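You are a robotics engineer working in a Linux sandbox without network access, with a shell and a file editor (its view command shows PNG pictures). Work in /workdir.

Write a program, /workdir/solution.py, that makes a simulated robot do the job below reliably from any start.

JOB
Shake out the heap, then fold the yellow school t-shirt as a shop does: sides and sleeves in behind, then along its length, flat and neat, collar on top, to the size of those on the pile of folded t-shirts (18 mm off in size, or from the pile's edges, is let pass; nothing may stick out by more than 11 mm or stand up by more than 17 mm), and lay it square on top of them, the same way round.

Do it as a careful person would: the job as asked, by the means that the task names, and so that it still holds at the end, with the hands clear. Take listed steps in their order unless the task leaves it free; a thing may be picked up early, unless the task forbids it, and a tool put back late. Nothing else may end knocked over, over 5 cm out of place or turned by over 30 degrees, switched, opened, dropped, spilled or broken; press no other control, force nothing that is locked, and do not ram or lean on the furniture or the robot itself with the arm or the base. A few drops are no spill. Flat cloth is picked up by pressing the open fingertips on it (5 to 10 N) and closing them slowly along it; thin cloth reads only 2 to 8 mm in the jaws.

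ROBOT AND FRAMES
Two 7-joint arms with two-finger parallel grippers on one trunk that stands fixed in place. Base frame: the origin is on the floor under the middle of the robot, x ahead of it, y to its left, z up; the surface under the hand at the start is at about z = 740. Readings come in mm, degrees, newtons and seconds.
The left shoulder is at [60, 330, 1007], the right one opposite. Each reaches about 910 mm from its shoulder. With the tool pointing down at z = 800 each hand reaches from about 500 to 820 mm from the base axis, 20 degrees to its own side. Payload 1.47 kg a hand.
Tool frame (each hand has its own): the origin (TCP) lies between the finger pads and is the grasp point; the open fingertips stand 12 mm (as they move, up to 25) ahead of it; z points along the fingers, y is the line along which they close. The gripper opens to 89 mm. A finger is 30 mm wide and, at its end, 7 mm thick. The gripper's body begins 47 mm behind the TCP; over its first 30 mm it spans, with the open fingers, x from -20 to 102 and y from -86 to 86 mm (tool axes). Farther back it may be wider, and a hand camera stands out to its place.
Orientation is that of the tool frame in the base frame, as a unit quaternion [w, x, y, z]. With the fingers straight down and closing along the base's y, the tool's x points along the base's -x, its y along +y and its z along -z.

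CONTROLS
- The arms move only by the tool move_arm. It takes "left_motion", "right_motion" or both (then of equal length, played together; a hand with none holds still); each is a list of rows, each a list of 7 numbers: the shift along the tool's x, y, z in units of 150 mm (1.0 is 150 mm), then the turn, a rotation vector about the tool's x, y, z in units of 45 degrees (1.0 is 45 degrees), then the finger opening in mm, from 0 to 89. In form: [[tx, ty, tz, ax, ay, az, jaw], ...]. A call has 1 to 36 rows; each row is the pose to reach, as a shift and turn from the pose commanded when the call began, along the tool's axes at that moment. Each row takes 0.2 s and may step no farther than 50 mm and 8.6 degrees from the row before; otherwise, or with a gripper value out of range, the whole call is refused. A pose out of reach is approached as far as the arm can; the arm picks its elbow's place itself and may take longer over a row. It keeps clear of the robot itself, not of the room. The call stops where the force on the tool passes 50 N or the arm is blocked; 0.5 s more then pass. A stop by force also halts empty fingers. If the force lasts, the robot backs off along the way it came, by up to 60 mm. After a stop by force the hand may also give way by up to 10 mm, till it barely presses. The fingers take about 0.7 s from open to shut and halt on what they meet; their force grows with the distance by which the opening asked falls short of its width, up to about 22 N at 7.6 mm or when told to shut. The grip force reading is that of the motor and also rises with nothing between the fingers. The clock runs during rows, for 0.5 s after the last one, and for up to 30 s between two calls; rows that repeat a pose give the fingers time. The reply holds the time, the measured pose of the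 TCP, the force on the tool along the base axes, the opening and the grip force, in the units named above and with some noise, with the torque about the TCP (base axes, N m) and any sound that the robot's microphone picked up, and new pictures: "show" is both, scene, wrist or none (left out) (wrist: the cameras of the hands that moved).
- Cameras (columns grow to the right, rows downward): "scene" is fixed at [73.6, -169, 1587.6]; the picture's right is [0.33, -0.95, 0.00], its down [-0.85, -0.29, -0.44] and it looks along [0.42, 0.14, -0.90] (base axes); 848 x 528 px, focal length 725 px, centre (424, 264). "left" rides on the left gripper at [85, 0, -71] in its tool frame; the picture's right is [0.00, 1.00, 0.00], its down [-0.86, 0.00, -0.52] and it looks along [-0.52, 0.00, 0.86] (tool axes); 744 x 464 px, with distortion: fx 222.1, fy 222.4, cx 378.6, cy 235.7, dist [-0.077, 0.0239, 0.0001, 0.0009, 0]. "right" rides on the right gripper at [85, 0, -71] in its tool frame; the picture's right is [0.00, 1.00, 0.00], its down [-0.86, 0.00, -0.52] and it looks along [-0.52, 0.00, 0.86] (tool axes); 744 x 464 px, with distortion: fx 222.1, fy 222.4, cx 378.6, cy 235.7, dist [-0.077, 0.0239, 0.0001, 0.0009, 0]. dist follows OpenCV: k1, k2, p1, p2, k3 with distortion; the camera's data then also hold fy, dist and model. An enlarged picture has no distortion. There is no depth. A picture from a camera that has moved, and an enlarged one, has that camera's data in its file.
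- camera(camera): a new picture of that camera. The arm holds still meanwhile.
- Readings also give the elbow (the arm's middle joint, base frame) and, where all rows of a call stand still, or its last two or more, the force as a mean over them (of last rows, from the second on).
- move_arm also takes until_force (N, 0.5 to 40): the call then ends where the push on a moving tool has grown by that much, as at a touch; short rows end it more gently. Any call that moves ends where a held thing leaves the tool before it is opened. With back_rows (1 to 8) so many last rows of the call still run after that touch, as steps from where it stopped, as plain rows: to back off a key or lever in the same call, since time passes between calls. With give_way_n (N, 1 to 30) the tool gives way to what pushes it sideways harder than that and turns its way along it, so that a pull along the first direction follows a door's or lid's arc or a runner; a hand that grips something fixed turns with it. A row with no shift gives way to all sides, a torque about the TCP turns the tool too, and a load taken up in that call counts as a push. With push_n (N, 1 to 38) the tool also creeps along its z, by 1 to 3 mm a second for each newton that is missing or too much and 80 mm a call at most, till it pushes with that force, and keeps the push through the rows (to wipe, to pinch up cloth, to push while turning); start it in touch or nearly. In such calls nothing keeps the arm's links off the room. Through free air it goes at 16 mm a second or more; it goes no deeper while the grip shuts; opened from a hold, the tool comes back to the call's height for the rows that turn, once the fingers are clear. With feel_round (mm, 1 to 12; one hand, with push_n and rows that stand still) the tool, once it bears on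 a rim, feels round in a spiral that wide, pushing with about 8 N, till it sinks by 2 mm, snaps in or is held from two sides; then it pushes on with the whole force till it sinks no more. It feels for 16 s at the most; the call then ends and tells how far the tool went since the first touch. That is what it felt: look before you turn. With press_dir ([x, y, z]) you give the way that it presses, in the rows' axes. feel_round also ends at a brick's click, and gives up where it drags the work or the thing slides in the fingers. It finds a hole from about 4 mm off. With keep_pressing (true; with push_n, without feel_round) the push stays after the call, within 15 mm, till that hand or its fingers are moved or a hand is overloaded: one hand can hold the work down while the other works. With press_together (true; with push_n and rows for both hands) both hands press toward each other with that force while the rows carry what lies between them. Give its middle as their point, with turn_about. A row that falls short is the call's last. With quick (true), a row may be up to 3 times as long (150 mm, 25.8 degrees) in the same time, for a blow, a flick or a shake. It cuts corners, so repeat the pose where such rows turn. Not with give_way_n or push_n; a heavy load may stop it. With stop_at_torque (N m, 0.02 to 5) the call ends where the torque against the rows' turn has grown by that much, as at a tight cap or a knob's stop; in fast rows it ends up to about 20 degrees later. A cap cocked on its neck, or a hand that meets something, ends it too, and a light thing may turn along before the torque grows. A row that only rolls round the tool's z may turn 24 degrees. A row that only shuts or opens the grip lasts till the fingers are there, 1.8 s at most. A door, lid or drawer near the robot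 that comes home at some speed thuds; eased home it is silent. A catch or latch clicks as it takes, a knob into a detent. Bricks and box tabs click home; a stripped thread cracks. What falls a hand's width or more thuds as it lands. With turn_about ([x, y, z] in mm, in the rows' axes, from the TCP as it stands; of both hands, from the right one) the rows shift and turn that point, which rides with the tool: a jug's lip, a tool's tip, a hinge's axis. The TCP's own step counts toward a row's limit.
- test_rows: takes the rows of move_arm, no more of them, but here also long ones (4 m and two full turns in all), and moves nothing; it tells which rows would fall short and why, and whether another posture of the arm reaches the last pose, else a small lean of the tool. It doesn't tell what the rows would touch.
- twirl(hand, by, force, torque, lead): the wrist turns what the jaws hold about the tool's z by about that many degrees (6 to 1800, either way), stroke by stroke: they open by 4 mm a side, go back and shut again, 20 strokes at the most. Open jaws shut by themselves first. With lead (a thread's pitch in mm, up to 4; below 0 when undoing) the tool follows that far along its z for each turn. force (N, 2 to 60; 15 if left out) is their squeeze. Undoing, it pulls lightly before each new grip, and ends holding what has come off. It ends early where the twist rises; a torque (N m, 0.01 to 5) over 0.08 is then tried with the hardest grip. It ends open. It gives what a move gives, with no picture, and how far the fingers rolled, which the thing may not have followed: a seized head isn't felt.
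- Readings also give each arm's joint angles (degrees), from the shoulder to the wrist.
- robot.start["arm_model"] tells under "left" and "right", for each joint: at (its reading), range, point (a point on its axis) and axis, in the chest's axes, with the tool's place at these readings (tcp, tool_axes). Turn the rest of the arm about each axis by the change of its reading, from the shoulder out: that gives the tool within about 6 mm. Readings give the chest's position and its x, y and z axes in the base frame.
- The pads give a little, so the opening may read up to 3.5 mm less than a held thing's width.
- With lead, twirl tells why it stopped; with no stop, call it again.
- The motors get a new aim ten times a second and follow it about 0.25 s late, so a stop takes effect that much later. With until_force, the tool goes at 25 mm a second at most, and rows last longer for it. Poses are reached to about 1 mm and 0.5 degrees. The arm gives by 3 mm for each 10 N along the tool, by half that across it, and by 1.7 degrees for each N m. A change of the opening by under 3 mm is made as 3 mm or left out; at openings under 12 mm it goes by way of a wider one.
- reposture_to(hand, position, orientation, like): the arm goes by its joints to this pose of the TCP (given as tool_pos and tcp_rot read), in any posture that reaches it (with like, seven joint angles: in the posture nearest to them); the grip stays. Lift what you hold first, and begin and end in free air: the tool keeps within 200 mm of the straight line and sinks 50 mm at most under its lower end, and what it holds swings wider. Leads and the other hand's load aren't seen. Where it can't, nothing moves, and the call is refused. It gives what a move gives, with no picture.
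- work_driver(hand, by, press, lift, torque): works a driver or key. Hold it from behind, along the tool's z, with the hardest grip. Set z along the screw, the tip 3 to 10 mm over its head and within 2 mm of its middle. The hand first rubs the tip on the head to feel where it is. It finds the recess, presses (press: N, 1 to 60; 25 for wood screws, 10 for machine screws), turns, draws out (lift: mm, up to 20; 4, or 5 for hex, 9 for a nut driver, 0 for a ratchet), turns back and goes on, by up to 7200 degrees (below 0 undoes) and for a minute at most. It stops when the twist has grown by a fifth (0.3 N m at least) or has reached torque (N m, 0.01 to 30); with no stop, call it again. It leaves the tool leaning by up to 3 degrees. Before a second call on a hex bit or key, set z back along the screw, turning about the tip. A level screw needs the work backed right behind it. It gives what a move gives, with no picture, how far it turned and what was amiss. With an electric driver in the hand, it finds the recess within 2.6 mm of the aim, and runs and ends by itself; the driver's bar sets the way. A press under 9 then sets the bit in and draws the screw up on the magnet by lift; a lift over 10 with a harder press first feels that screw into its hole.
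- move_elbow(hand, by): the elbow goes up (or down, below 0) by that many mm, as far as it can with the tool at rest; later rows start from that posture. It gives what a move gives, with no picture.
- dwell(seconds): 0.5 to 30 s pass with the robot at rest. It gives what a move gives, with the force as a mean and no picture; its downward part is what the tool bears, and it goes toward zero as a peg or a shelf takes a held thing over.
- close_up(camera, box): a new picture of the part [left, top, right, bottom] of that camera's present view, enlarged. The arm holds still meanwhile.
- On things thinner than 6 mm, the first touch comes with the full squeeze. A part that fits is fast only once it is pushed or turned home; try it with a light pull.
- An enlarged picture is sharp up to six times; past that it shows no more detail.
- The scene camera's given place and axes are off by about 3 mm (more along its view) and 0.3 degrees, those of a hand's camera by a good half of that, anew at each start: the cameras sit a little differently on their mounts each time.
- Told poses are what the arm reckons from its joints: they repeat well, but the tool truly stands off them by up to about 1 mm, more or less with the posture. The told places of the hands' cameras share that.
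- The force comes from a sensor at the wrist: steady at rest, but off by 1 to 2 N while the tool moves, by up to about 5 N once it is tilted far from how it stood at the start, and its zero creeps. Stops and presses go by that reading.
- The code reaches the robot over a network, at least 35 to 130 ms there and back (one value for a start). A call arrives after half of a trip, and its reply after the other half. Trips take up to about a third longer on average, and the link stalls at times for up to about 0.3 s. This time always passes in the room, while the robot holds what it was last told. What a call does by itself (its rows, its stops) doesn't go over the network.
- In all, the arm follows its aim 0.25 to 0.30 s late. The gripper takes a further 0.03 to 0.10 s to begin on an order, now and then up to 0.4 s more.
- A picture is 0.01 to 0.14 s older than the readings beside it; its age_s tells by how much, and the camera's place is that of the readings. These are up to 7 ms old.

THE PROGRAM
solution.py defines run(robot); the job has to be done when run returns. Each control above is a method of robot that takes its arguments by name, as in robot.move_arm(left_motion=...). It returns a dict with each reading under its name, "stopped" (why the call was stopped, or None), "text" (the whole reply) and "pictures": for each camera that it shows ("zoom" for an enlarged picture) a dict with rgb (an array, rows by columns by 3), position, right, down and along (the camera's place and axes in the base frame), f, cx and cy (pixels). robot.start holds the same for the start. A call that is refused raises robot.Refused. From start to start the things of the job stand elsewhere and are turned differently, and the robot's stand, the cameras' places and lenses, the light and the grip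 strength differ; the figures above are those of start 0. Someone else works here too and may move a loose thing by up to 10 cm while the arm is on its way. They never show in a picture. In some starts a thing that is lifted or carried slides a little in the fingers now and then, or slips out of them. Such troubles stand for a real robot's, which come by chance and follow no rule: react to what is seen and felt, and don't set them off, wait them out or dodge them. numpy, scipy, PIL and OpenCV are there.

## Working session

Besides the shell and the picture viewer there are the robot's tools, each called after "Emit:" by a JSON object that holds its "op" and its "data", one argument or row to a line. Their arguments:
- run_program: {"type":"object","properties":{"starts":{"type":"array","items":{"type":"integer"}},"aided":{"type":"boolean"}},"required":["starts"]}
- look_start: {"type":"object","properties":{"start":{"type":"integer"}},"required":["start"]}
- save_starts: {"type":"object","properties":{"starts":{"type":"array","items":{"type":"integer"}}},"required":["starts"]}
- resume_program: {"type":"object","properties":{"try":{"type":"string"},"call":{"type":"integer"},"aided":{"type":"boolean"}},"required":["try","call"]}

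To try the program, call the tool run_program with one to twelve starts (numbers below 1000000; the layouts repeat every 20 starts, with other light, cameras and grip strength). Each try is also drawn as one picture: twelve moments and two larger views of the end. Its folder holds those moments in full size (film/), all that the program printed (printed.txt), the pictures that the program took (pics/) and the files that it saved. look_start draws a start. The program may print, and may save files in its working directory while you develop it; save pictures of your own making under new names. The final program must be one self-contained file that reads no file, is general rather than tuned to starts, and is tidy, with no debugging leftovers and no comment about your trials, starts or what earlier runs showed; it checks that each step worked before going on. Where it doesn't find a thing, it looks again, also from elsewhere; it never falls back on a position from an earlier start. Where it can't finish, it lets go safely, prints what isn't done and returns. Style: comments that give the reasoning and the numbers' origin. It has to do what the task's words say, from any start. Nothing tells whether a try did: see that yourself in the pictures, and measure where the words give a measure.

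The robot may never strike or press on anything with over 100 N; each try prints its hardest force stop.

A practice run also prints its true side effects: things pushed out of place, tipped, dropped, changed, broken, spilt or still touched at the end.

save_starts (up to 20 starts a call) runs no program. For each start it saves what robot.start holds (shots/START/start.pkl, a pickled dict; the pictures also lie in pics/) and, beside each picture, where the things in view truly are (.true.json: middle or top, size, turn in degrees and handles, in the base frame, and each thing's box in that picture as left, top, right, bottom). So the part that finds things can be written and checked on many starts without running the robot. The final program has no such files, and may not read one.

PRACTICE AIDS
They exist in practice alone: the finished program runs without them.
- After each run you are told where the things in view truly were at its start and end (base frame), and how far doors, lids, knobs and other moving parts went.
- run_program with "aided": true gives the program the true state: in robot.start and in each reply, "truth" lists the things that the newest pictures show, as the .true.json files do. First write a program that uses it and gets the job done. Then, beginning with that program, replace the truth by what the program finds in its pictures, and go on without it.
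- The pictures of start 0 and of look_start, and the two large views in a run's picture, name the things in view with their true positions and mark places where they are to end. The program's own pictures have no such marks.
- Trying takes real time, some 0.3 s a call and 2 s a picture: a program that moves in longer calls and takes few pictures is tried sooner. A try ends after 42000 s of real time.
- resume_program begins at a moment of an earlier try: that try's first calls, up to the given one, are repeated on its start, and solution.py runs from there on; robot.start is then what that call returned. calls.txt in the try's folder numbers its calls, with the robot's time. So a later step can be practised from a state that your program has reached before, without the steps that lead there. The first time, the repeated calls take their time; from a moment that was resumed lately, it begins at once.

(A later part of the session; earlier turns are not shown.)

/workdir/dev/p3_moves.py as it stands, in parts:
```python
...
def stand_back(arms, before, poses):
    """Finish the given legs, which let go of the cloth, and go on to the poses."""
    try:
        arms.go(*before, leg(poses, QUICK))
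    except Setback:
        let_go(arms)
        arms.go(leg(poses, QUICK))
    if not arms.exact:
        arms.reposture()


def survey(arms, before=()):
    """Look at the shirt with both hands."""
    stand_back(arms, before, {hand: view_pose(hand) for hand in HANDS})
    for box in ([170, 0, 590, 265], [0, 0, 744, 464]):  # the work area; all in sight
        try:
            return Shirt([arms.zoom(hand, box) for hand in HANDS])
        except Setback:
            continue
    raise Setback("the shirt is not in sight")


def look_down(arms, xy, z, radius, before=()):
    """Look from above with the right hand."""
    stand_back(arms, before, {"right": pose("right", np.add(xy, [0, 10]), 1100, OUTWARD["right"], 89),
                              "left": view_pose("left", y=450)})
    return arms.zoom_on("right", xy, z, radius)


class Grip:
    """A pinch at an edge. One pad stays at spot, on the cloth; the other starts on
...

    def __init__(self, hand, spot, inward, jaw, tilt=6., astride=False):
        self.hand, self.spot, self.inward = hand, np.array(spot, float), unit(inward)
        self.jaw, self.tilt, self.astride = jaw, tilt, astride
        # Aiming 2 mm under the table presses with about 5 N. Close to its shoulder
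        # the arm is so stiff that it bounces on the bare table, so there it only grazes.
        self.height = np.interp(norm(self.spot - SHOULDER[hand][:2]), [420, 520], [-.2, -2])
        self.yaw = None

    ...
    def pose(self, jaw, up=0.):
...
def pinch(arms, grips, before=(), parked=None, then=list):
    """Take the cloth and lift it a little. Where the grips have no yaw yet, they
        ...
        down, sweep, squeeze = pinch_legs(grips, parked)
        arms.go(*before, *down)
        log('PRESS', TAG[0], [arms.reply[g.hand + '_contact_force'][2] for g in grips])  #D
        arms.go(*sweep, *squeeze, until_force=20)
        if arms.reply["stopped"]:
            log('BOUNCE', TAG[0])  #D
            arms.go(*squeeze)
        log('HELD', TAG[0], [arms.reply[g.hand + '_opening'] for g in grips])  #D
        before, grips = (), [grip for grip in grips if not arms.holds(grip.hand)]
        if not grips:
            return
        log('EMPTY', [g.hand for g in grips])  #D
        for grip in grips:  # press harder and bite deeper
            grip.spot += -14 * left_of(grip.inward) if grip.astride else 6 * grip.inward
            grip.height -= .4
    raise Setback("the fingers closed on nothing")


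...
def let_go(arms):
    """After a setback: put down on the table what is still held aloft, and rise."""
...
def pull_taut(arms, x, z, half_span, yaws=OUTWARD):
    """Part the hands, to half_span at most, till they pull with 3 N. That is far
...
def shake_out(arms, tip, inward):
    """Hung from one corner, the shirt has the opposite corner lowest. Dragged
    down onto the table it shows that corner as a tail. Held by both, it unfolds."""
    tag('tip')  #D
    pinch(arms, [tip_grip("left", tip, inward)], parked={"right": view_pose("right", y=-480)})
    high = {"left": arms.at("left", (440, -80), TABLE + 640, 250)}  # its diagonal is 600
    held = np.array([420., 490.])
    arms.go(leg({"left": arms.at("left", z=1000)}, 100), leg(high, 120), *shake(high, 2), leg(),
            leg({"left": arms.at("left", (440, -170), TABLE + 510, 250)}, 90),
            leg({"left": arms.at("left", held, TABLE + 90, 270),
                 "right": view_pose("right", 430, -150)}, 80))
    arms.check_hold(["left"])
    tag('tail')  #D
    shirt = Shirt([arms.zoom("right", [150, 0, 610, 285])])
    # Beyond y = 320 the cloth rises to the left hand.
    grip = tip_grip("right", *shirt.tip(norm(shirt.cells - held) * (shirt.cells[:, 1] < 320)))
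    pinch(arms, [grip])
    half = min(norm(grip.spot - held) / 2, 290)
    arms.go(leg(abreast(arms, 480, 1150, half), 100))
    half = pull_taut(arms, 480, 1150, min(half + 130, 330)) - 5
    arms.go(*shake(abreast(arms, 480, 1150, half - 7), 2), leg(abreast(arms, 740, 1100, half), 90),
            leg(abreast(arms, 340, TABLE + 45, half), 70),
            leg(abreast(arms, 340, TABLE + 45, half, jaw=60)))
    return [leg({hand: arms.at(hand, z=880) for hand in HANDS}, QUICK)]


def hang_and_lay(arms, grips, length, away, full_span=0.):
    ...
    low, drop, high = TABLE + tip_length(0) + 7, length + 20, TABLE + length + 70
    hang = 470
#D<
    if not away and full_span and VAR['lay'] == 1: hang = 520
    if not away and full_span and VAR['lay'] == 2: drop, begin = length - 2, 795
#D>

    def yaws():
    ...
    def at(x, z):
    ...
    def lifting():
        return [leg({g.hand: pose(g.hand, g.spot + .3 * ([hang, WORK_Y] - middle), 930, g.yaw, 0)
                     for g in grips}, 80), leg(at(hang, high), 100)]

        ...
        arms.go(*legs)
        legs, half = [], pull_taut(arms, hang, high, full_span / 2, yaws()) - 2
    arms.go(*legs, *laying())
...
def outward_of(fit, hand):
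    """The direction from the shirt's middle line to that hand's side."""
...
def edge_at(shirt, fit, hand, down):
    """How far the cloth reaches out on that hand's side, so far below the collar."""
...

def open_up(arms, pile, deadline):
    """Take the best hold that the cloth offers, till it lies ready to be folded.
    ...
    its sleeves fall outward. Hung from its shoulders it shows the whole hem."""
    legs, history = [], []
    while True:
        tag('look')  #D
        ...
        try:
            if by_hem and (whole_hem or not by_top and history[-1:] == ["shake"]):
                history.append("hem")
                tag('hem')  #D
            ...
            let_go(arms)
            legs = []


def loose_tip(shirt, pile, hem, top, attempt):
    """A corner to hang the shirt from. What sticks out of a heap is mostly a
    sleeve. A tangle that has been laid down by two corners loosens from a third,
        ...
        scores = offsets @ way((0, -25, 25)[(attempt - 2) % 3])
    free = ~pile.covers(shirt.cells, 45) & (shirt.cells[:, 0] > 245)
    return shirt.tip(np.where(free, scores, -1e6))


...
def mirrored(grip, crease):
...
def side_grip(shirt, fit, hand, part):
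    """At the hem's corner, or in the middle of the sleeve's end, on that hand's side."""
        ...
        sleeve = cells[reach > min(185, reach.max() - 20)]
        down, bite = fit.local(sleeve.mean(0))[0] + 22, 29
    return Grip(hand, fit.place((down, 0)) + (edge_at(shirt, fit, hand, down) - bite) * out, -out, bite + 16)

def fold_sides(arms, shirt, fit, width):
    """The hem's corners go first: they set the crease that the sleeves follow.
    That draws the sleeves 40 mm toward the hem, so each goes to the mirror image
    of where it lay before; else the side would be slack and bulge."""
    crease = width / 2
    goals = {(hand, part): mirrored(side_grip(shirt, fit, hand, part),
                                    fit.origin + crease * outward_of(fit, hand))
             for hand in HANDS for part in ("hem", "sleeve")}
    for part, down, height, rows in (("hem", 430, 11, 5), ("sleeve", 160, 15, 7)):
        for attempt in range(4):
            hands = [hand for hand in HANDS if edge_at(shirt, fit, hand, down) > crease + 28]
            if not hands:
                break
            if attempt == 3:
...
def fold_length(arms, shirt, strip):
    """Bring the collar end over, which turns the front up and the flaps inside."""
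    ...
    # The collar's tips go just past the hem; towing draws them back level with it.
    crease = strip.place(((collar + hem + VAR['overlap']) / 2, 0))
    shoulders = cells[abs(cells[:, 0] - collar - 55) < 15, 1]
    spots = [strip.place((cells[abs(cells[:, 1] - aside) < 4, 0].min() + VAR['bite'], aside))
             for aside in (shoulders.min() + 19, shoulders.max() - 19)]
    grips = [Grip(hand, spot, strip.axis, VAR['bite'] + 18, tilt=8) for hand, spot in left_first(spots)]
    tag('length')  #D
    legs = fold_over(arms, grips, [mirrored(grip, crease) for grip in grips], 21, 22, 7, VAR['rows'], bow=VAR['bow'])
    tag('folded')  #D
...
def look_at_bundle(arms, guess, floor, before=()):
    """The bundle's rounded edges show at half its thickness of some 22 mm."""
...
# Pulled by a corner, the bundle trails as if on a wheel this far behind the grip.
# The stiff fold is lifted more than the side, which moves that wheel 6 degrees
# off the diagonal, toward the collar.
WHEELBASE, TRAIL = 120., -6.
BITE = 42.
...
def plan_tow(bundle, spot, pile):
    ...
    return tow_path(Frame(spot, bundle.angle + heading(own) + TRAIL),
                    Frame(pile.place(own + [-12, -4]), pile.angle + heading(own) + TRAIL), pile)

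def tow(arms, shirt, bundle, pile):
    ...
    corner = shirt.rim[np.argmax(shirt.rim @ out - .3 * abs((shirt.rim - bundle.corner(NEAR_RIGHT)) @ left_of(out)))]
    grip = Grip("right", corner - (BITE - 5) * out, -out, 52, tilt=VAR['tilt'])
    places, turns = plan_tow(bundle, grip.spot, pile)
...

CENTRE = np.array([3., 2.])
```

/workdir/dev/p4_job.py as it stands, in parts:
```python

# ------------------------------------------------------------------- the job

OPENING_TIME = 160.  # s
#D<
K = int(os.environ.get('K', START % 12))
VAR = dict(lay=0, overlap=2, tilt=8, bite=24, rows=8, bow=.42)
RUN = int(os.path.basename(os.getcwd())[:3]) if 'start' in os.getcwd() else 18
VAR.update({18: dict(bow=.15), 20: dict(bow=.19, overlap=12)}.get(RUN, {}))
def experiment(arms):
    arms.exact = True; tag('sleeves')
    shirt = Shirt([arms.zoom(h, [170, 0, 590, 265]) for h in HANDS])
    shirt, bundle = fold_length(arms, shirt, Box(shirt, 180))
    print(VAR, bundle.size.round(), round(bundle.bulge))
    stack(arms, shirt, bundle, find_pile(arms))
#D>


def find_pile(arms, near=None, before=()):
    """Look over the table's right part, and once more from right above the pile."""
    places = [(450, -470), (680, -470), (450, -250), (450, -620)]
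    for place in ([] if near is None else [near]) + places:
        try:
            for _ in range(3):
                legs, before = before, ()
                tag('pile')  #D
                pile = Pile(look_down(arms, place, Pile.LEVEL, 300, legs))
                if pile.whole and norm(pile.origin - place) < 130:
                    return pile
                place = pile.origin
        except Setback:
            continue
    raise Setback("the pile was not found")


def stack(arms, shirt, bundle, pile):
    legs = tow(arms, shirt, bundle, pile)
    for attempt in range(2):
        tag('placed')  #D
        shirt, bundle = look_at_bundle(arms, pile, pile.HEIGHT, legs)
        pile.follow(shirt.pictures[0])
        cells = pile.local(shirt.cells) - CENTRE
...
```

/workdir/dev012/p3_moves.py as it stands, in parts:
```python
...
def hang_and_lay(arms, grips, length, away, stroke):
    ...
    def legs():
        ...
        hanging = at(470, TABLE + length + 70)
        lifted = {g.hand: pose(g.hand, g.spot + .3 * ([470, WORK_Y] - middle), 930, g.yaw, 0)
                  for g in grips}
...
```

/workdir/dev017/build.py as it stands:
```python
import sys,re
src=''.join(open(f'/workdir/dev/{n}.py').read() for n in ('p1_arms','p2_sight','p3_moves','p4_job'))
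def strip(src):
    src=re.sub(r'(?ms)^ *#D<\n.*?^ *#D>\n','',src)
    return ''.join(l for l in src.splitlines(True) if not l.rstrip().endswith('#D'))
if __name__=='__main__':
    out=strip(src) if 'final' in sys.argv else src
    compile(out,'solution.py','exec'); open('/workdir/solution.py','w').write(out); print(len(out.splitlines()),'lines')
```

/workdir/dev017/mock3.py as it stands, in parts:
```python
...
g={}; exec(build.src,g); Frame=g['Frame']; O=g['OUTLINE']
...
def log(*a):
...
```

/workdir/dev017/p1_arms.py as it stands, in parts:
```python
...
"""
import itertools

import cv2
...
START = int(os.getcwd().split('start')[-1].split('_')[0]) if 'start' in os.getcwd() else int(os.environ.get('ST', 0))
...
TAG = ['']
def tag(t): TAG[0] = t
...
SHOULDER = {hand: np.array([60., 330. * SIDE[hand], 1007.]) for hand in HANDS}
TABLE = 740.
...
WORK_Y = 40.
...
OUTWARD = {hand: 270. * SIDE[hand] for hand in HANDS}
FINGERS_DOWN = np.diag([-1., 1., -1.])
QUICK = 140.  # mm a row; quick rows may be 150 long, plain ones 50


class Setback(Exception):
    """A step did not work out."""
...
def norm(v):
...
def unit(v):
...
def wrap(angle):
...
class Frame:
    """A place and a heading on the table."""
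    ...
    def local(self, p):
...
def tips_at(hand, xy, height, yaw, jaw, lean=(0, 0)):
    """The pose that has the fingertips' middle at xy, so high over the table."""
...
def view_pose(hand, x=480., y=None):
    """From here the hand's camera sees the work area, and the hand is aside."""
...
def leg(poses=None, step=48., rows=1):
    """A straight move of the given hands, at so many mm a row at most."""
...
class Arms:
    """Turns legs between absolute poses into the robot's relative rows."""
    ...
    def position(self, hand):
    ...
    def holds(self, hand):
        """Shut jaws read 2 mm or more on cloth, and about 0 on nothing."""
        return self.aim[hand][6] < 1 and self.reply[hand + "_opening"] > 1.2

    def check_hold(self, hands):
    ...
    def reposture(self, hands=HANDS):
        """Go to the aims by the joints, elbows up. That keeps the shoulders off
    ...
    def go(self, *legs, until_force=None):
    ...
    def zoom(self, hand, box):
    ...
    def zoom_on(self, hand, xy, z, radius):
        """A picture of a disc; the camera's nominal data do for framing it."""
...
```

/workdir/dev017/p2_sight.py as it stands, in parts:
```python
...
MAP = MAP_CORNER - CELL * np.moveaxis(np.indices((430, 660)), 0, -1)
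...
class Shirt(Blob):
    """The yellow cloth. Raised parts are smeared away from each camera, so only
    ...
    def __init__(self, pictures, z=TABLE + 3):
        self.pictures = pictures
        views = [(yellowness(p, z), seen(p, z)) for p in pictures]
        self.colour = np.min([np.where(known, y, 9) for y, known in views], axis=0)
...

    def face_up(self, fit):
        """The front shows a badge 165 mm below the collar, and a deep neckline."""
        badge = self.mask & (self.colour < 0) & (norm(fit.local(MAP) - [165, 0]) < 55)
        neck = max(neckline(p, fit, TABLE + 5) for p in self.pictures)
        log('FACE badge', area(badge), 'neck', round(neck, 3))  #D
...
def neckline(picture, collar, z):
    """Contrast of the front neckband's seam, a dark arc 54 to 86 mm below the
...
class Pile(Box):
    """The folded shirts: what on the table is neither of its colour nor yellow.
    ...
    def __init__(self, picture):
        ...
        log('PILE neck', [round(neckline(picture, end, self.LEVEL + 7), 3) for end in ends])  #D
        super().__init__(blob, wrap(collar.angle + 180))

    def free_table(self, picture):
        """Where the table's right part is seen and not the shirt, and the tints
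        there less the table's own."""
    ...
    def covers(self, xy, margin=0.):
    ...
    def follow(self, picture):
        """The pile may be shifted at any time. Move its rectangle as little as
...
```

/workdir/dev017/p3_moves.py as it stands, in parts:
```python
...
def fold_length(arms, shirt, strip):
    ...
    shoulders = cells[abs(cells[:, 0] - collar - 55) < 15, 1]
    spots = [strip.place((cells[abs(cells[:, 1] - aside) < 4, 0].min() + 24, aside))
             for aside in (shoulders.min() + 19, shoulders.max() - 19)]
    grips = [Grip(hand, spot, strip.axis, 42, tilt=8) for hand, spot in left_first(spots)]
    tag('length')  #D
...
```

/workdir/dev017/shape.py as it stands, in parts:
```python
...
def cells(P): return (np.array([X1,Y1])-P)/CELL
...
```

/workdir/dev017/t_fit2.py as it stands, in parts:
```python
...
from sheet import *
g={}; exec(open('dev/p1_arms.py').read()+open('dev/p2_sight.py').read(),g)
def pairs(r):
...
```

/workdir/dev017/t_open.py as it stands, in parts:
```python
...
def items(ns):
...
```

View /workdir/view/o.png

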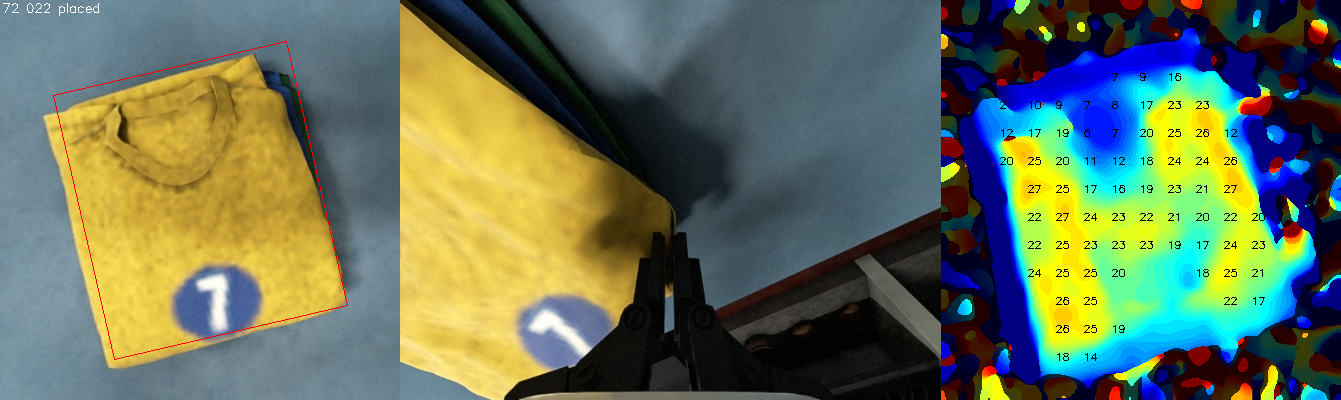

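```bash
cd /workdir; for s in $(seq 72 83); do echo -n "$s: "; grep -hE "^(stretched to .* of 314|FIT|FLAT)" runs/017_start$s/log.txt | sed -E "s/FIT \{'top': \(([0-9.]+), [-0-9]+\), 'body': \(([0-9.]+), ([-0-9]+)\)\} (\([0-9]+|None).*/| \1 \2 \3 \4/; s/stretched to ([0-9]+).*/S\1/; s/FLAT length ([0-9]+)\.[0-9] span (-[0-9]+)\.[0-9] ([0-9]+)\.[0-9] outside ([0-9]+).*mid \[([0-9]+)\.[0-9], ([-0-9]+).*/L\1 \2 \3 o\4 @\5,\6/" | tail -n +2 | tr '\n' ' '; echo; done; grep -h "^BOUNCE" -B4 runs/017_start7[246]/log.txt | grep " F " | sed 's/.*off/off/' | head -8
```

```text
72: | 0.28 0.58 95 (342 | 0.82 0.83 -179 (328 S310 | 1.0 1.0 0 (333 L484 -263 206 o304 @511,35 S314 | 1.0 1.0 179 (333 L488 -256 263 o812 @460,36 
73: | 0.55 0.42 -136 None | 0.0 0.08 -88 None | 0.78 0.31 137 None | 0.59 0.25 -85 None | 0.0 0.58 3 (354 | 1.0 1.0 180 (346 L490 -264 263 o2052 @472,45 
74: | 0.41 0.32 -86 (294 S286 | 1.0 0.41 180 (298 | 0.44 0.8 179 (348 | 0.8 1.0 0 (345 L486 -226 260 o676 @485,28 
75: | 0.45 0.29 -91 (269 S256 | 0.38 0.24 -178 None | 0.0 0.0 -73 (277 S299 | 0.82 0.7 -171 (334 | 0.15 0.88 179 (348 | 1.0 0.59 2 (326 S314 | 0.92 0.93 180 (326 L475 -262 220 o1024 @491,60 
76: | 0.0 0.58 5 (339 S314 | 1.0 1.0 -180 (334 L482 -263 248 o504 @475,49 
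77: | 0.65 0.28 -127 None | 0.28 0.58 -8 (342 | 1.0 1.0 -178 (343 L486 -231 264 o544 @503,40 | 1.0 1.0 -1 (337 L485 -250 213 o400 @491,40 
78: | 0.38 0.25 -90 (312 S311 | 0.64 0.9 -179 (320 S314 | 0.95 1.0 1 (346 L486 -201 255 o708 @491,37 
79: | 0.07 0.58 6 (344 | 0.56 0.75 178 (346 | 1.0 1.0 1 (347 L481 -226 264 o532 @495,32 | 0.67 1.0 179 (342 S314 | 1.0 1.0 0 (349 L485 -221 264 o1620 @500,35 | 1.0 1.0 179 (346 L485 -207 239 o684 @485,45 
80: | 0.45 0.17 -128 (298 S284 | 0.85 0.42 175 (316 | 1.0 1.0 -176 (346 L484 -233 249 o1828 @475,33 
81: | 0.28 0.58 -88 (333 S314 | 0.97 1.0 -177 (341 L486 -258 268 o896 @481,47 
82: | 1.0 0.42 -138 None | 1.0 1.0 179 (346 L471 -266 259 o2652 @480,37 | 1.0 1.0 -3 (343 L484 -259 251 o996 @489,51 | 0.82 1.0 180 (336 L488 -205 267 o1448 @467,39 
83: | 0.35 0.25 -87 (298 S285 | 0.85 0.25 -178 (302 | 0.33 0.67 -178 (346 | 0.97 0.98 2 (345 L486 -265 244 o692 @487,31 
off [-0.4, 0.5, -0.3] open 88.8 F [-0.2, -0.2, -0.2]
off [0.6, 19.1, -6.1] open 14.0 F [-0.3, -0.3, 2.2]
off [-0.9, 0.0, 0.6] open 40.5 F [-0.3, -0.1, -0.2]
off [-1.1, -19.4, -5.1] open 14.5 F [0.1, 0.1, 1.0]
off [-18.1, 0.0, -5.6] open 12.0 F [0.5, 0.0, 1.2]
off [-18.1, -0.0, -5.4] open 12.5 F [0.4, 0.6, 1.2]
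off [-16.0, -0.3, -4.3] open 14.1 F [0.8, -0.3, 2.5]
off [-15.9, 0.5, -4.5] open 13.6 F [0.3, 0.2, 2.4]
```

```bash
cd /workdir; python - <<'E'
p='dev/p3_moves.py'; s=open(p).read()
def sub(a,b,cnt=1):
    global s
    assert s.count(a)>=1,a
    s=s.replace(a,b,cnt)
a=s.index('def survey'); b=s.index('def look_down')
s=s[:a]+'''def survey(arms, before=()):
    """Look at the work area with both hands, or else over the rest of the table."""
    stand_back(arms, before, {hand: view_pose(hand) for hand in HANDS})
    with contextlib.suppress(Setback):
        return Shirt([arms.zoom(hand, [170, 0, 590, 265]) for hand in HANDS])
    for place in ((450, -450), (700, -450), (700, -100), (400, -100)):
        with contextlib.suppress(Setback):
            return Shirt([look_down(arms, place, TABLE, 330)])
    raise Setback("the shirt is not in sight")


'''+s[b:]
sub('''    def __init__(self, hand, spot, inward, jaw, tilt=6., astride=False):
        self.hand, self.spot, self.inward = hand, np.array(spot, float), unit(inward)
        self.jaw, self.tilt, self.astride = jaw, tilt, astride
''','''    def __init__(self, hand, spot, inward, jaw, tilt=6., astride=False, least=ONE_LAYER):
        self.hand, self.spot, self.inward = hand, np.array(spot, float), unit(inward)
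        self.jaw, self.tilt, self.astride = jaw, tilt, astride
        self.least = least  # what the shut jaws are to read
''')
sub('''        before, grips = (), [grip for grip in grips if not arms.holds(grip.hand)]
        if not grips:
            return
        log('EMPTY', [g.hand for g in grips])  #D
''','''        grips = [g for g in grips if arms.reply[g.hand + "_opening"] <= g.least]
        if not grips:
            return
        log('EMPTY', TAG[0], [g.hand for g in grips])  #D
        before = [leg({grip.hand: grip.pose(grip.jaw, 8) for grip in grips}, rows=2)]
''')
sub('''    raise Setback("the fingers closed on nothing")
''','''    arms.check_hold([grip.hand for grip in grips])
''')
sub('''    hang = 470
#D<
    if not away and full_span and VAR['lay'] == 1: hang = 520
    if not away and full_span and VAR['lay'] == 2: drop, begin = length - 2, 795
#D>
''','')
s=s.replace('[hang, WORK_Y]','[470, WORK_Y]').replace('at(hang, high)','at(470, high)').replace('pull_taut(arms, hang, high','pull_taut(arms, 470, high')
sub('''def open_up(arms, pile, deadline):''','''def fetch(arms, xy):
    """Bring the shirt back from where only the right hand reaches. It may lie on
    the pile, so the fingers first feel how high that is."""
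    tag('fetch')  #D
    shirt = Shirt([look_down(arms, xy, Pile.LEVEL, 330)], Pile.LEVEL)
    grip = Grip("right", shirt.cells[np.argmin(norm(shirt.cells - shirt.centre))], (1, 0), 56,
                tilt=0, astride=True)
    grip.yaw = OUTWARD["right"]
    arms.go(leg({"right": grip.pose(grip.jaw, 170)}, QUICK), leg({"right": grip.pose(grip.jaw, 75)}))
    arms.go(leg({"right": grip.pose(grip.jaw)}, 4), until_force=5)
    grip.height += arms.position("right")[2] - grip.pose(grip.jaw)[2] - 1
    log('FELT', grip.height)  #D
    arms.go(leg({"right": grip.pose(grip.jaw, 200)}, QUICK))
    arms.reposture(["right"])
    pinch(arms, [grip])
    arms.go(leg({"right": arms.at("right", z=1200)}, 100))
    let_go(arms)


def open_up(arms, pile):''')
sub('''    legs, history = [], []
    while True:''','''    legs, history, deadline = [], [], arms.clock + OPENING_TIME
    while True:''')
sub('''        try:
            if by_hem and (whole_hem or not by_top and history[-1:] == ["shake"]):''','''        legs = []
        try:
            if norm(shirt.centre - SHOULDER["left"][:2]) > 680:
                fetch(arms, shirt.centre)
            elif by_hem and (whole_hem or not by_top and history[-1:] == ["shake"]):''')
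sub('''            let_go(arms)
            legs = []
''','''            let_go(arms)
''')
sub('''    free = ~pile.covers(shirt.cells, 45) & (shirt.cells[:, 0] > 245)
''','''    free = (~pile.covers(shirt.cells, 45) & (shirt.cells[:, 0] > 245)
            & (norm(shirt.cells - SHOULDER["left"][:2]) < 790))
''')
sub("[0] + 22, 29","[0] + VAR['sleeve'], 29")
sub('''    of where it lay before; else the side would be slack and bulge."""
    crease = width / 2
    goals = {(hand, part): mirrored(side_grip(shirt, fit, hand, part),
                                    fit.origin + crease * outward_of(fit, hand))
             for hand in HANDS for part in ("hem", "sleeve")}
    for part, down, height, rows in (("hem", 430, 11, 5), ("sleeve", 160, 15, 7)):
        for attempt in range(4):
            hands = [hand for hand in HANDS if edge_at(shirt, fit, hand, down) > crease + 28]''','''    of where it lay before; else the side would be slack and bulge."""
    # A rolled side stands 5 mm beyond its crease at the hem, and 12 at the armpit.
    creases = {"hem": width / 2 - 5, "sleeve": width / 2 - 12}
    goals = {(hand, part): mirrored(side_grip(shirt, fit, hand, part),
                                    fit.origin + crease * outward_of(fit, hand))
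             for hand in HANDS for part, crease in creases.items()}
    for part, down, height, rows in (("hem", 430, 11, 5), ("sleeve", 160, 15, 7)):
        crease = creases[part]
        for attempt in range(4):
            hands = [hand for hand in HANDS if edge_at(shirt, fit, hand, down) > width / 2 + 22]''')
sub("(collar + hem + VAR['overlap']) / 2","(collar + hem + 12) / 2")
sub("min() + VAR['bite'], aside))","min() + 24, aside))")
sub("Grip(hand, spot, strip.axis, VAR['bite'] + 18, tilt=8)","Grip(hand, spot, strip.axis, 42, tilt=8)")
sub("21, 22, 7, VAR['rows'], bow=VAR['bow'])","21, 22, 7, 8, bow=VAR['bow'])")
sub("WHEELBASE, TRAIL = 120., -6.","WHEELBASE, TRAIL = 120., -7.")
sub("which moves that wheel 6 degrees","which moves that wheel 7 degrees")
sub("own + [-12, -4]","own + [-11, -8]")
sub("-out, 52, tilt=VAR['tilt'])","-out, 52, tilt=8, least=4.8)")
sub('''    pinch(arms, [grip])
    # Low over the table''','''    pinch(arms, [grip])
    places, turns = plan_tow(bundle, grip.spot, pile)  # a second pinch bites deeper
    # Low over the table''')
s=s[:s.index('CENTRE = np')]+'''def pat_down(pile):
    """Legs that press the two rolled sides flat; their eight layers get 8 mm."""
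    legs = []
    for spot in ((-65, -82), (60, -82), (60, 82), (-65, 82)):
        over, on = ({"right": tips_at("right", pile.place(spot), pile.HEIGHT + up,
                                      pile.angle + OUTWARD["right"], 60)} for up in (70, 8))
        legs += [leg(over, QUICK), leg(on, 21), leg(), leg(over, QUICK)]
    return legs
'''
open(p,'w').write(s)

p='dev/p1_arms.py'; s=open(p).read()
sub("import itertools\n","import contextlib\nimport itertools\n")
sub('''QUICK = 140.  # mm a row; quick rows may be 150 long, plain ones 50
''','''QUICK = 140.  # mm a row; quick rows may be 150 long, plain ones 50
ONE_LAYER = 1.2  # shut jaws read 2 mm or more on cloth, and about 0 on nothing
''')
sub('''        """Shut jaws read 2 mm or more on cloth, and about 0 on nothing."""
        return self.aim[hand][6] < 1 and self.reply[hand + "_opening"] > 1.2''','''        return self.aim[hand][6] < 1 and self.reply[hand + "_opening"] > ONE_LAYER''')
open(p,'w').write(s)

p='dev/p2_sight.py'; s=open(p).read()
sub("        self.pictures = pictures\n","        self.pictures, self.z = pictures, z\n")
sub('''    def face_up(self, fit):''','''    def face_up(self, collar):''')
sub("norm(fit.local(MAP) - [165, 0])","norm(collar.local(MAP) - [165, 0])")
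sub("neckline(p, fit, TABLE + 5)","neckline(p, collar, self.z + 2)")
sub('''        super().__init__(blob, wrap(collar.angle + 180))
''','''        super().__init__(blob, wrap(collar.angle + 180))
        # The rounded edges, and the collar's tips, reach beyond what shows as blob.
        self.origin, self.outline = self.place((3, 2)), self.size + [18, 13]
''')
open(p,'w').write(s)

open('dev/p4_job.py','w').write('''

# ------------------------------------------------------------------- the job

# The job's own limits: off in size or from the pile's edges, and sticking out.
OFF_LIMIT, STICK_LIMIT = 18., 11.
# In seconds. A shake takes 30, a lay 14, and folding and stacking 75.
OPENING_TIME = 260.
LAST_ROUND = 420.
#D<
K = int(os.environ.get('K', START % 12))
VAR = dict(sleeve=(22, 34)[K % 2], bow=(.15, .19)[K // 2 % 2])
OPENING_TIME, LAST_ROUND = 150., 0.
#D>


def find_pile(arms, near=None):
    """Look over the table's right part, and once more from right above the pile."""
    places = [(450, -470), (680, -470), (450, -250), (450, -620)]
    for place in ([] if near is None else [near]) + places:
        with contextlib.suppress(Setback):
            for _ in range(3):
                tag('pile')  #D
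                pile = Pile(look_down(arms, place, Pile.LEVEL, 300))
                if pile.whole and norm(pile.origin - place) < 130:
                    return pile
                place = pile.origin
    raise Setback("the pile was not found")


def check_bundle(shirt, bundle, pile):
    if abs(bundle.size - pile.outline).max() > OFF_LIMIT:
        raise Setback("the folded shirt measures {:.0f} by {:.0f} mm".format(*bundle.size))
    if bundle.bulge > STICK_LIMIT:
        raise Setback(f"a part of the folded shirt sticks out by {bundle.bulge:.0f} mm")
    if not shirt.face_up(Frame(bundle.place((bundle.size[0] / 2, 0)), bundle.angle + 180)):
        raise Setback("the collar is not on top")


def stack(arms, shirt, bundle, pile):
    legs = tow(arms, shirt, bundle, pile) + pat_down(pile)
    tag('placed')  #D
    shirt, bundle = look_at_bundle(arms, pile, pile.HEIGHT, legs)
    pile.follow(shirt.pictures[0])
    rim = pile.local(shirt.rim)
    # Both the middle of each edge and its outermost point count.
    ends = np.array([pile.local(bundle.origin) + k * bundle.size / 2 for k in (-1, 1)])
    off = abs(abs(np.vstack([ends, rim.min(0), rim.max(0)])) - pile.outline / 2).max()
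    log('RESULT off', pile.local(bundle.origin), 'turn', wrap(bundle.angle - pile.angle), 'size', bundle.size, 'bulge', bundle.bulge, 'edges', off, 'extent', rim.min(0), rim.max(0), 'pile', pile.outline)  #D
    print('off', pile.local(bundle.origin).round(), 'turn', round(wrap(bundle.angle - pile.angle)), 'size', bundle.size.round(), 'bulge', round(bundle.bulge), 'edges', round(off))  #D
    tag('stereo'); arms.go(leg({'right': pose('right', pile.origin + [130, 35], 1100, -270, 89)}, QUICK)); arms.zoom_on('right', pile.origin, 790, 260)  #D
    if arms.clock < 175 and K % 3 == 0: tag('relook'); fetch(arms, survey(arms).centre); tag('relook'); survey(arms)  #D
    check_bundle(shirt, bundle, pile)
    if off > OFF_LIMIT:
        raise Setback(f"the folded shirt lies {off:.0f} mm from an edge of the pile")


def job(arms):
    arms.reposture()
    pile = find_pile(arms)
    while True:
        try:
            shirt, fit = open_up(arms, pile)
            shirt, strip = fold_sides(arms, shirt, fit, pile.outline[1])
            shirt, bundle = fold_length(arms, shirt, strip)
            if arms.clock < LAST_ROUND:  # later, a poor fold is better stacked than left
                check_bundle(shirt, bundle, pile)
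            pile = find_pile(arms, pile.origin)
            stack(arms, shirt, bundle, pile)
            return
        except Setback as why:
            if arms.clock > LAST_ROUND:
                raise
            print("Beginning again:", why)
            log('AGAIN', why)  #D
            let_go(arms)


def run(robot):
    arms = Arms(robot)
    log('VAR', VAR)  #D
    try:
        job(arms)
        print("Done: the shirt lies folded on the pile.")
    except Setback as why:
        print("Not done:", why)
        let_go(arms)
#D<
    except Exception as e:
        print('failed', repr(e)[:200]); log(traceback.format_exc())
#D>
''')
E
grep -n "opening" dev/mock.py | head; python dev/build.py; for c in 0 1; do K=$((c*3+c)) CASE=$c ST=3 Q=TOW,SETBACK,GOAL,FELT,EMPTY python dev/mock3.py | tail -14; done; K=0 CASE=0 ST=16 Q=FELT python dev/mock3.py | tail
```

```text
21:            x,y,z,w=R.as_quat(); s.st[h+'_tcp_rot']=[w,x,y,z]; s.st[h+'_tool_pos']=p.tolist(); s.st[h+'_opening']=max(r[6],4); n=len(M)
1324 lines
GOAL [453.0, 152.0] [453.0, 56.1]
GOAL [453.0, -152.9] [453.0, -55.2]
GOAL [183.0, 211.3] [154.9, -26.2]
GOAL [182.8, -212.9] [155.6, 26.0]
TOW 26 460 620 steer 49 stretch 0 entry 49 run 630
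EMPTY tow ['right']
EMPTY tow ['right']
EMPTY tow ['right']
TOW 50 460 320 steer 40 stretch 0 entry 50 run 638
off [15.  8.] turn 3 size [238. 213.] bulge 1 edges 19
FELT -1.5
Not done: the collar is not on top
clock 142
GOAL [455.0, -152.5] [455.0, -55.6]
GOAL [455.0, 154.1] [455.0, 54.0]
GOAL [183.9, -211.6] [155.9, 26.1]
GOAL [183.2, 211.1] [155.9, -26.4]
TOW 34 620 800 steer 51 stretch 0 entry 50 run 853
EMPTY tow ['right']
EMPTY tow ['right']
EMPTY tow ['right']
TOW 42 460 800 steer 48 stretch 0 entry 47 run 826
off [15.  8.] turn 3 size [238. 213.] bulge 1 edges 19
Not done: the collar is not on top
clock 122
off [11. 14.] turn 3 size [239. 212.] bulge 1 edges 17
FELT -1.2
Not done: the collar is not on top
clock 145
```

```bash
cd /workdir; ls; ls dev | head -80; wc -l dev/p*.py solution.py
```

```text
dev
dev011
dev012
dev017
pics
runs
shots
solution.py
start0
view
base.py
build.py
cmp.py
core.py
e1.py
e12.py
e13.py
e14.py
e2.py
e3.py
e4.py
e5.py
e6.py
e7.py
looks.py
mg.py
mock.py
mock2.py
mock3.py
moves.py
old
p1_arms.py
p2_sight.py
p3_moves.py
p4_job.py
pinches.py
r.py
res.py
shape.py
sheet.py
stereo.py
swing.py
t_cls.py
t_face.py
t_fit.py
t_fit2.py
t_fit3.py
t_geo.py
t_hem.py
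t_open.py
t_pile.py
t_ready.py
t_tow.py
t_tow2.py
tags.py
v.py
vis.py
   326 dev/p1_arms.py
   331 dev/p2_sight.py
   576 dev/p3_moves.py
    91 dev/p4_job.py
    19 dev/pinches.py
  1324 solution.py
  2667 total
```

```bash
cd /workdir; cat dev/p4_job.py
```

```text
# ------------------------------------------------------------------- the job

# The job's own limits: off in size or from the pile's edges, and sticking out.
OFF_LIMIT, STICK_LIMIT = 18., 11.
# In seconds. A shake takes 30, a lay 14, and folding and stacking 75.
OPENING_TIME = 260.
LAST_ROUND = 420.
#D<
K = int(os.environ.get('K', START % 12))
VAR = dict(sleeve=(22, 34)[K % 2], bow=(.15, .19)[K // 2 % 2])
OPENING_TIME, LAST_ROUND = 150., 0.
#D>


def find_pile(arms, near=None):
    """Look over the table's right part, and once more from right above the pile."""
    places = [(450, -470), (680, -470), (450, -250), (450, -620)]
    for place in ([] if near is None else [near]) + places:
        with contextlib.suppress(Setback):
            for _ in range(3):
                tag('pile')  #D
                pile = Pile(look_down(arms, place, Pile.LEVEL, 300))
                if pile.whole and norm(pile.origin - place) < 130:
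                    return pile
                place = pile.origin
    raise Setback("the pile was not found")


def check_bundle(shirt, bundle, pile):
    if abs(bundle.size - pile.outline).max() > OFF_LIMIT:
        raise Setback("the folded shirt measures {:.0f} by {:.0f} mm".format(*bundle.size))
    if bundle.bulge > STICK_LIMIT:
        raise Setback(f"a part of the folded shirt sticks out by {bundle.bulge:.0f} mm")
    if not shirt.face_up(Frame(bundle.place((bundle.size[0] / 2, 0)), bundle.angle + 180)):
        raise Setback("the collar is not on top")


def stack(arms, shirt, bundle, pile):
    legs = tow(arms, shirt, bundle, pile) + pat_down(pile)
    tag('placed')  #D
    shirt, bundle = look_at_bundle(arms, pile, pile.HEIGHT, legs)
    pile.follow(shirt.pictures[0])
    rim = pile.local(shirt.rim)
    # Both the middle of each edge and its outermost point count.
    ends = np.array([pile.local(bundle.origin) + k * bundle.size / 2 for k in (-1, 1)])
    off = abs(abs(np.vstack([ends, rim.min(0), rim.max(0)])) - pile.outline / 2).max()
    log('RESULT off', pile.local(bundle.origin), 'turn', wrap(bundle.angle - pile.angle), 'size', bundle.size, 'bulge', bundle.bulge, 'edges', off, 'extent', rim.min(0), rim.max(0), 'pile', pile.outline)  #D
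    print('off', pile.local(bundle.origin).round(), 'turn', round(wrap(bundle.angle - pile.angle)), 'size', bundle.size.round(), 'bulge', round(bundle.bulge), 'edges', round(off))  #D
    tag('stereo'); arms.go(leg({'right': pose('right', pile.origin + [130, 35], 1100, -270, 89)}, QUICK)); arms.zoom_on('right', pile.origin, 790, 260)  #D
    if arms.clock < 175 and K % 3 == 0: tag('relook'); fetch(arms, survey(arms).centre); tag('relook'); survey(arms)  #D
    check_bundle(shirt, bundle, pile)
    if off > OFF_LIMIT:
        raise Setback(f"the folded shirt lies {off:.0f} mm from an edge of the pile")


def job(arms):
    arms.reposture()
    pile = find_pile(arms)
    while True:
        try:
            shirt, fit = open_up(arms, pile)
            shirt, strip = fold_sides(arms, shirt, fit, pile.outline[1])
            shirt, bundle = fold_length(arms, shirt, strip)
            if arms.clock < LAST_ROUND:  # later, a poor fold is better stacked than left
                check_bundle(shirt, bundle, pile)
            pile = find_pile(arms, pile.origin)
            stack(arms, shirt, bundle, pile)
            return
        except Setback as why:
            if arms.clock > LAST_ROUND:
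                raise
            print("Beginning again:", why)
            log('AGAIN', why)  #D
            let_go(arms)


def run(robot):
    arms = Arms(robot)
    log('VAR', VAR)  #D
    try:
        job(arms)
        print("Done: the shirt lies folded on the pile.")
    except Setback as why:
        print("Not done:", why)
        let_go(arms)
#D<
    except Exception as e:
        print('failed', repr(e)[:200]); log(traceback.format_exc())
#D>
```

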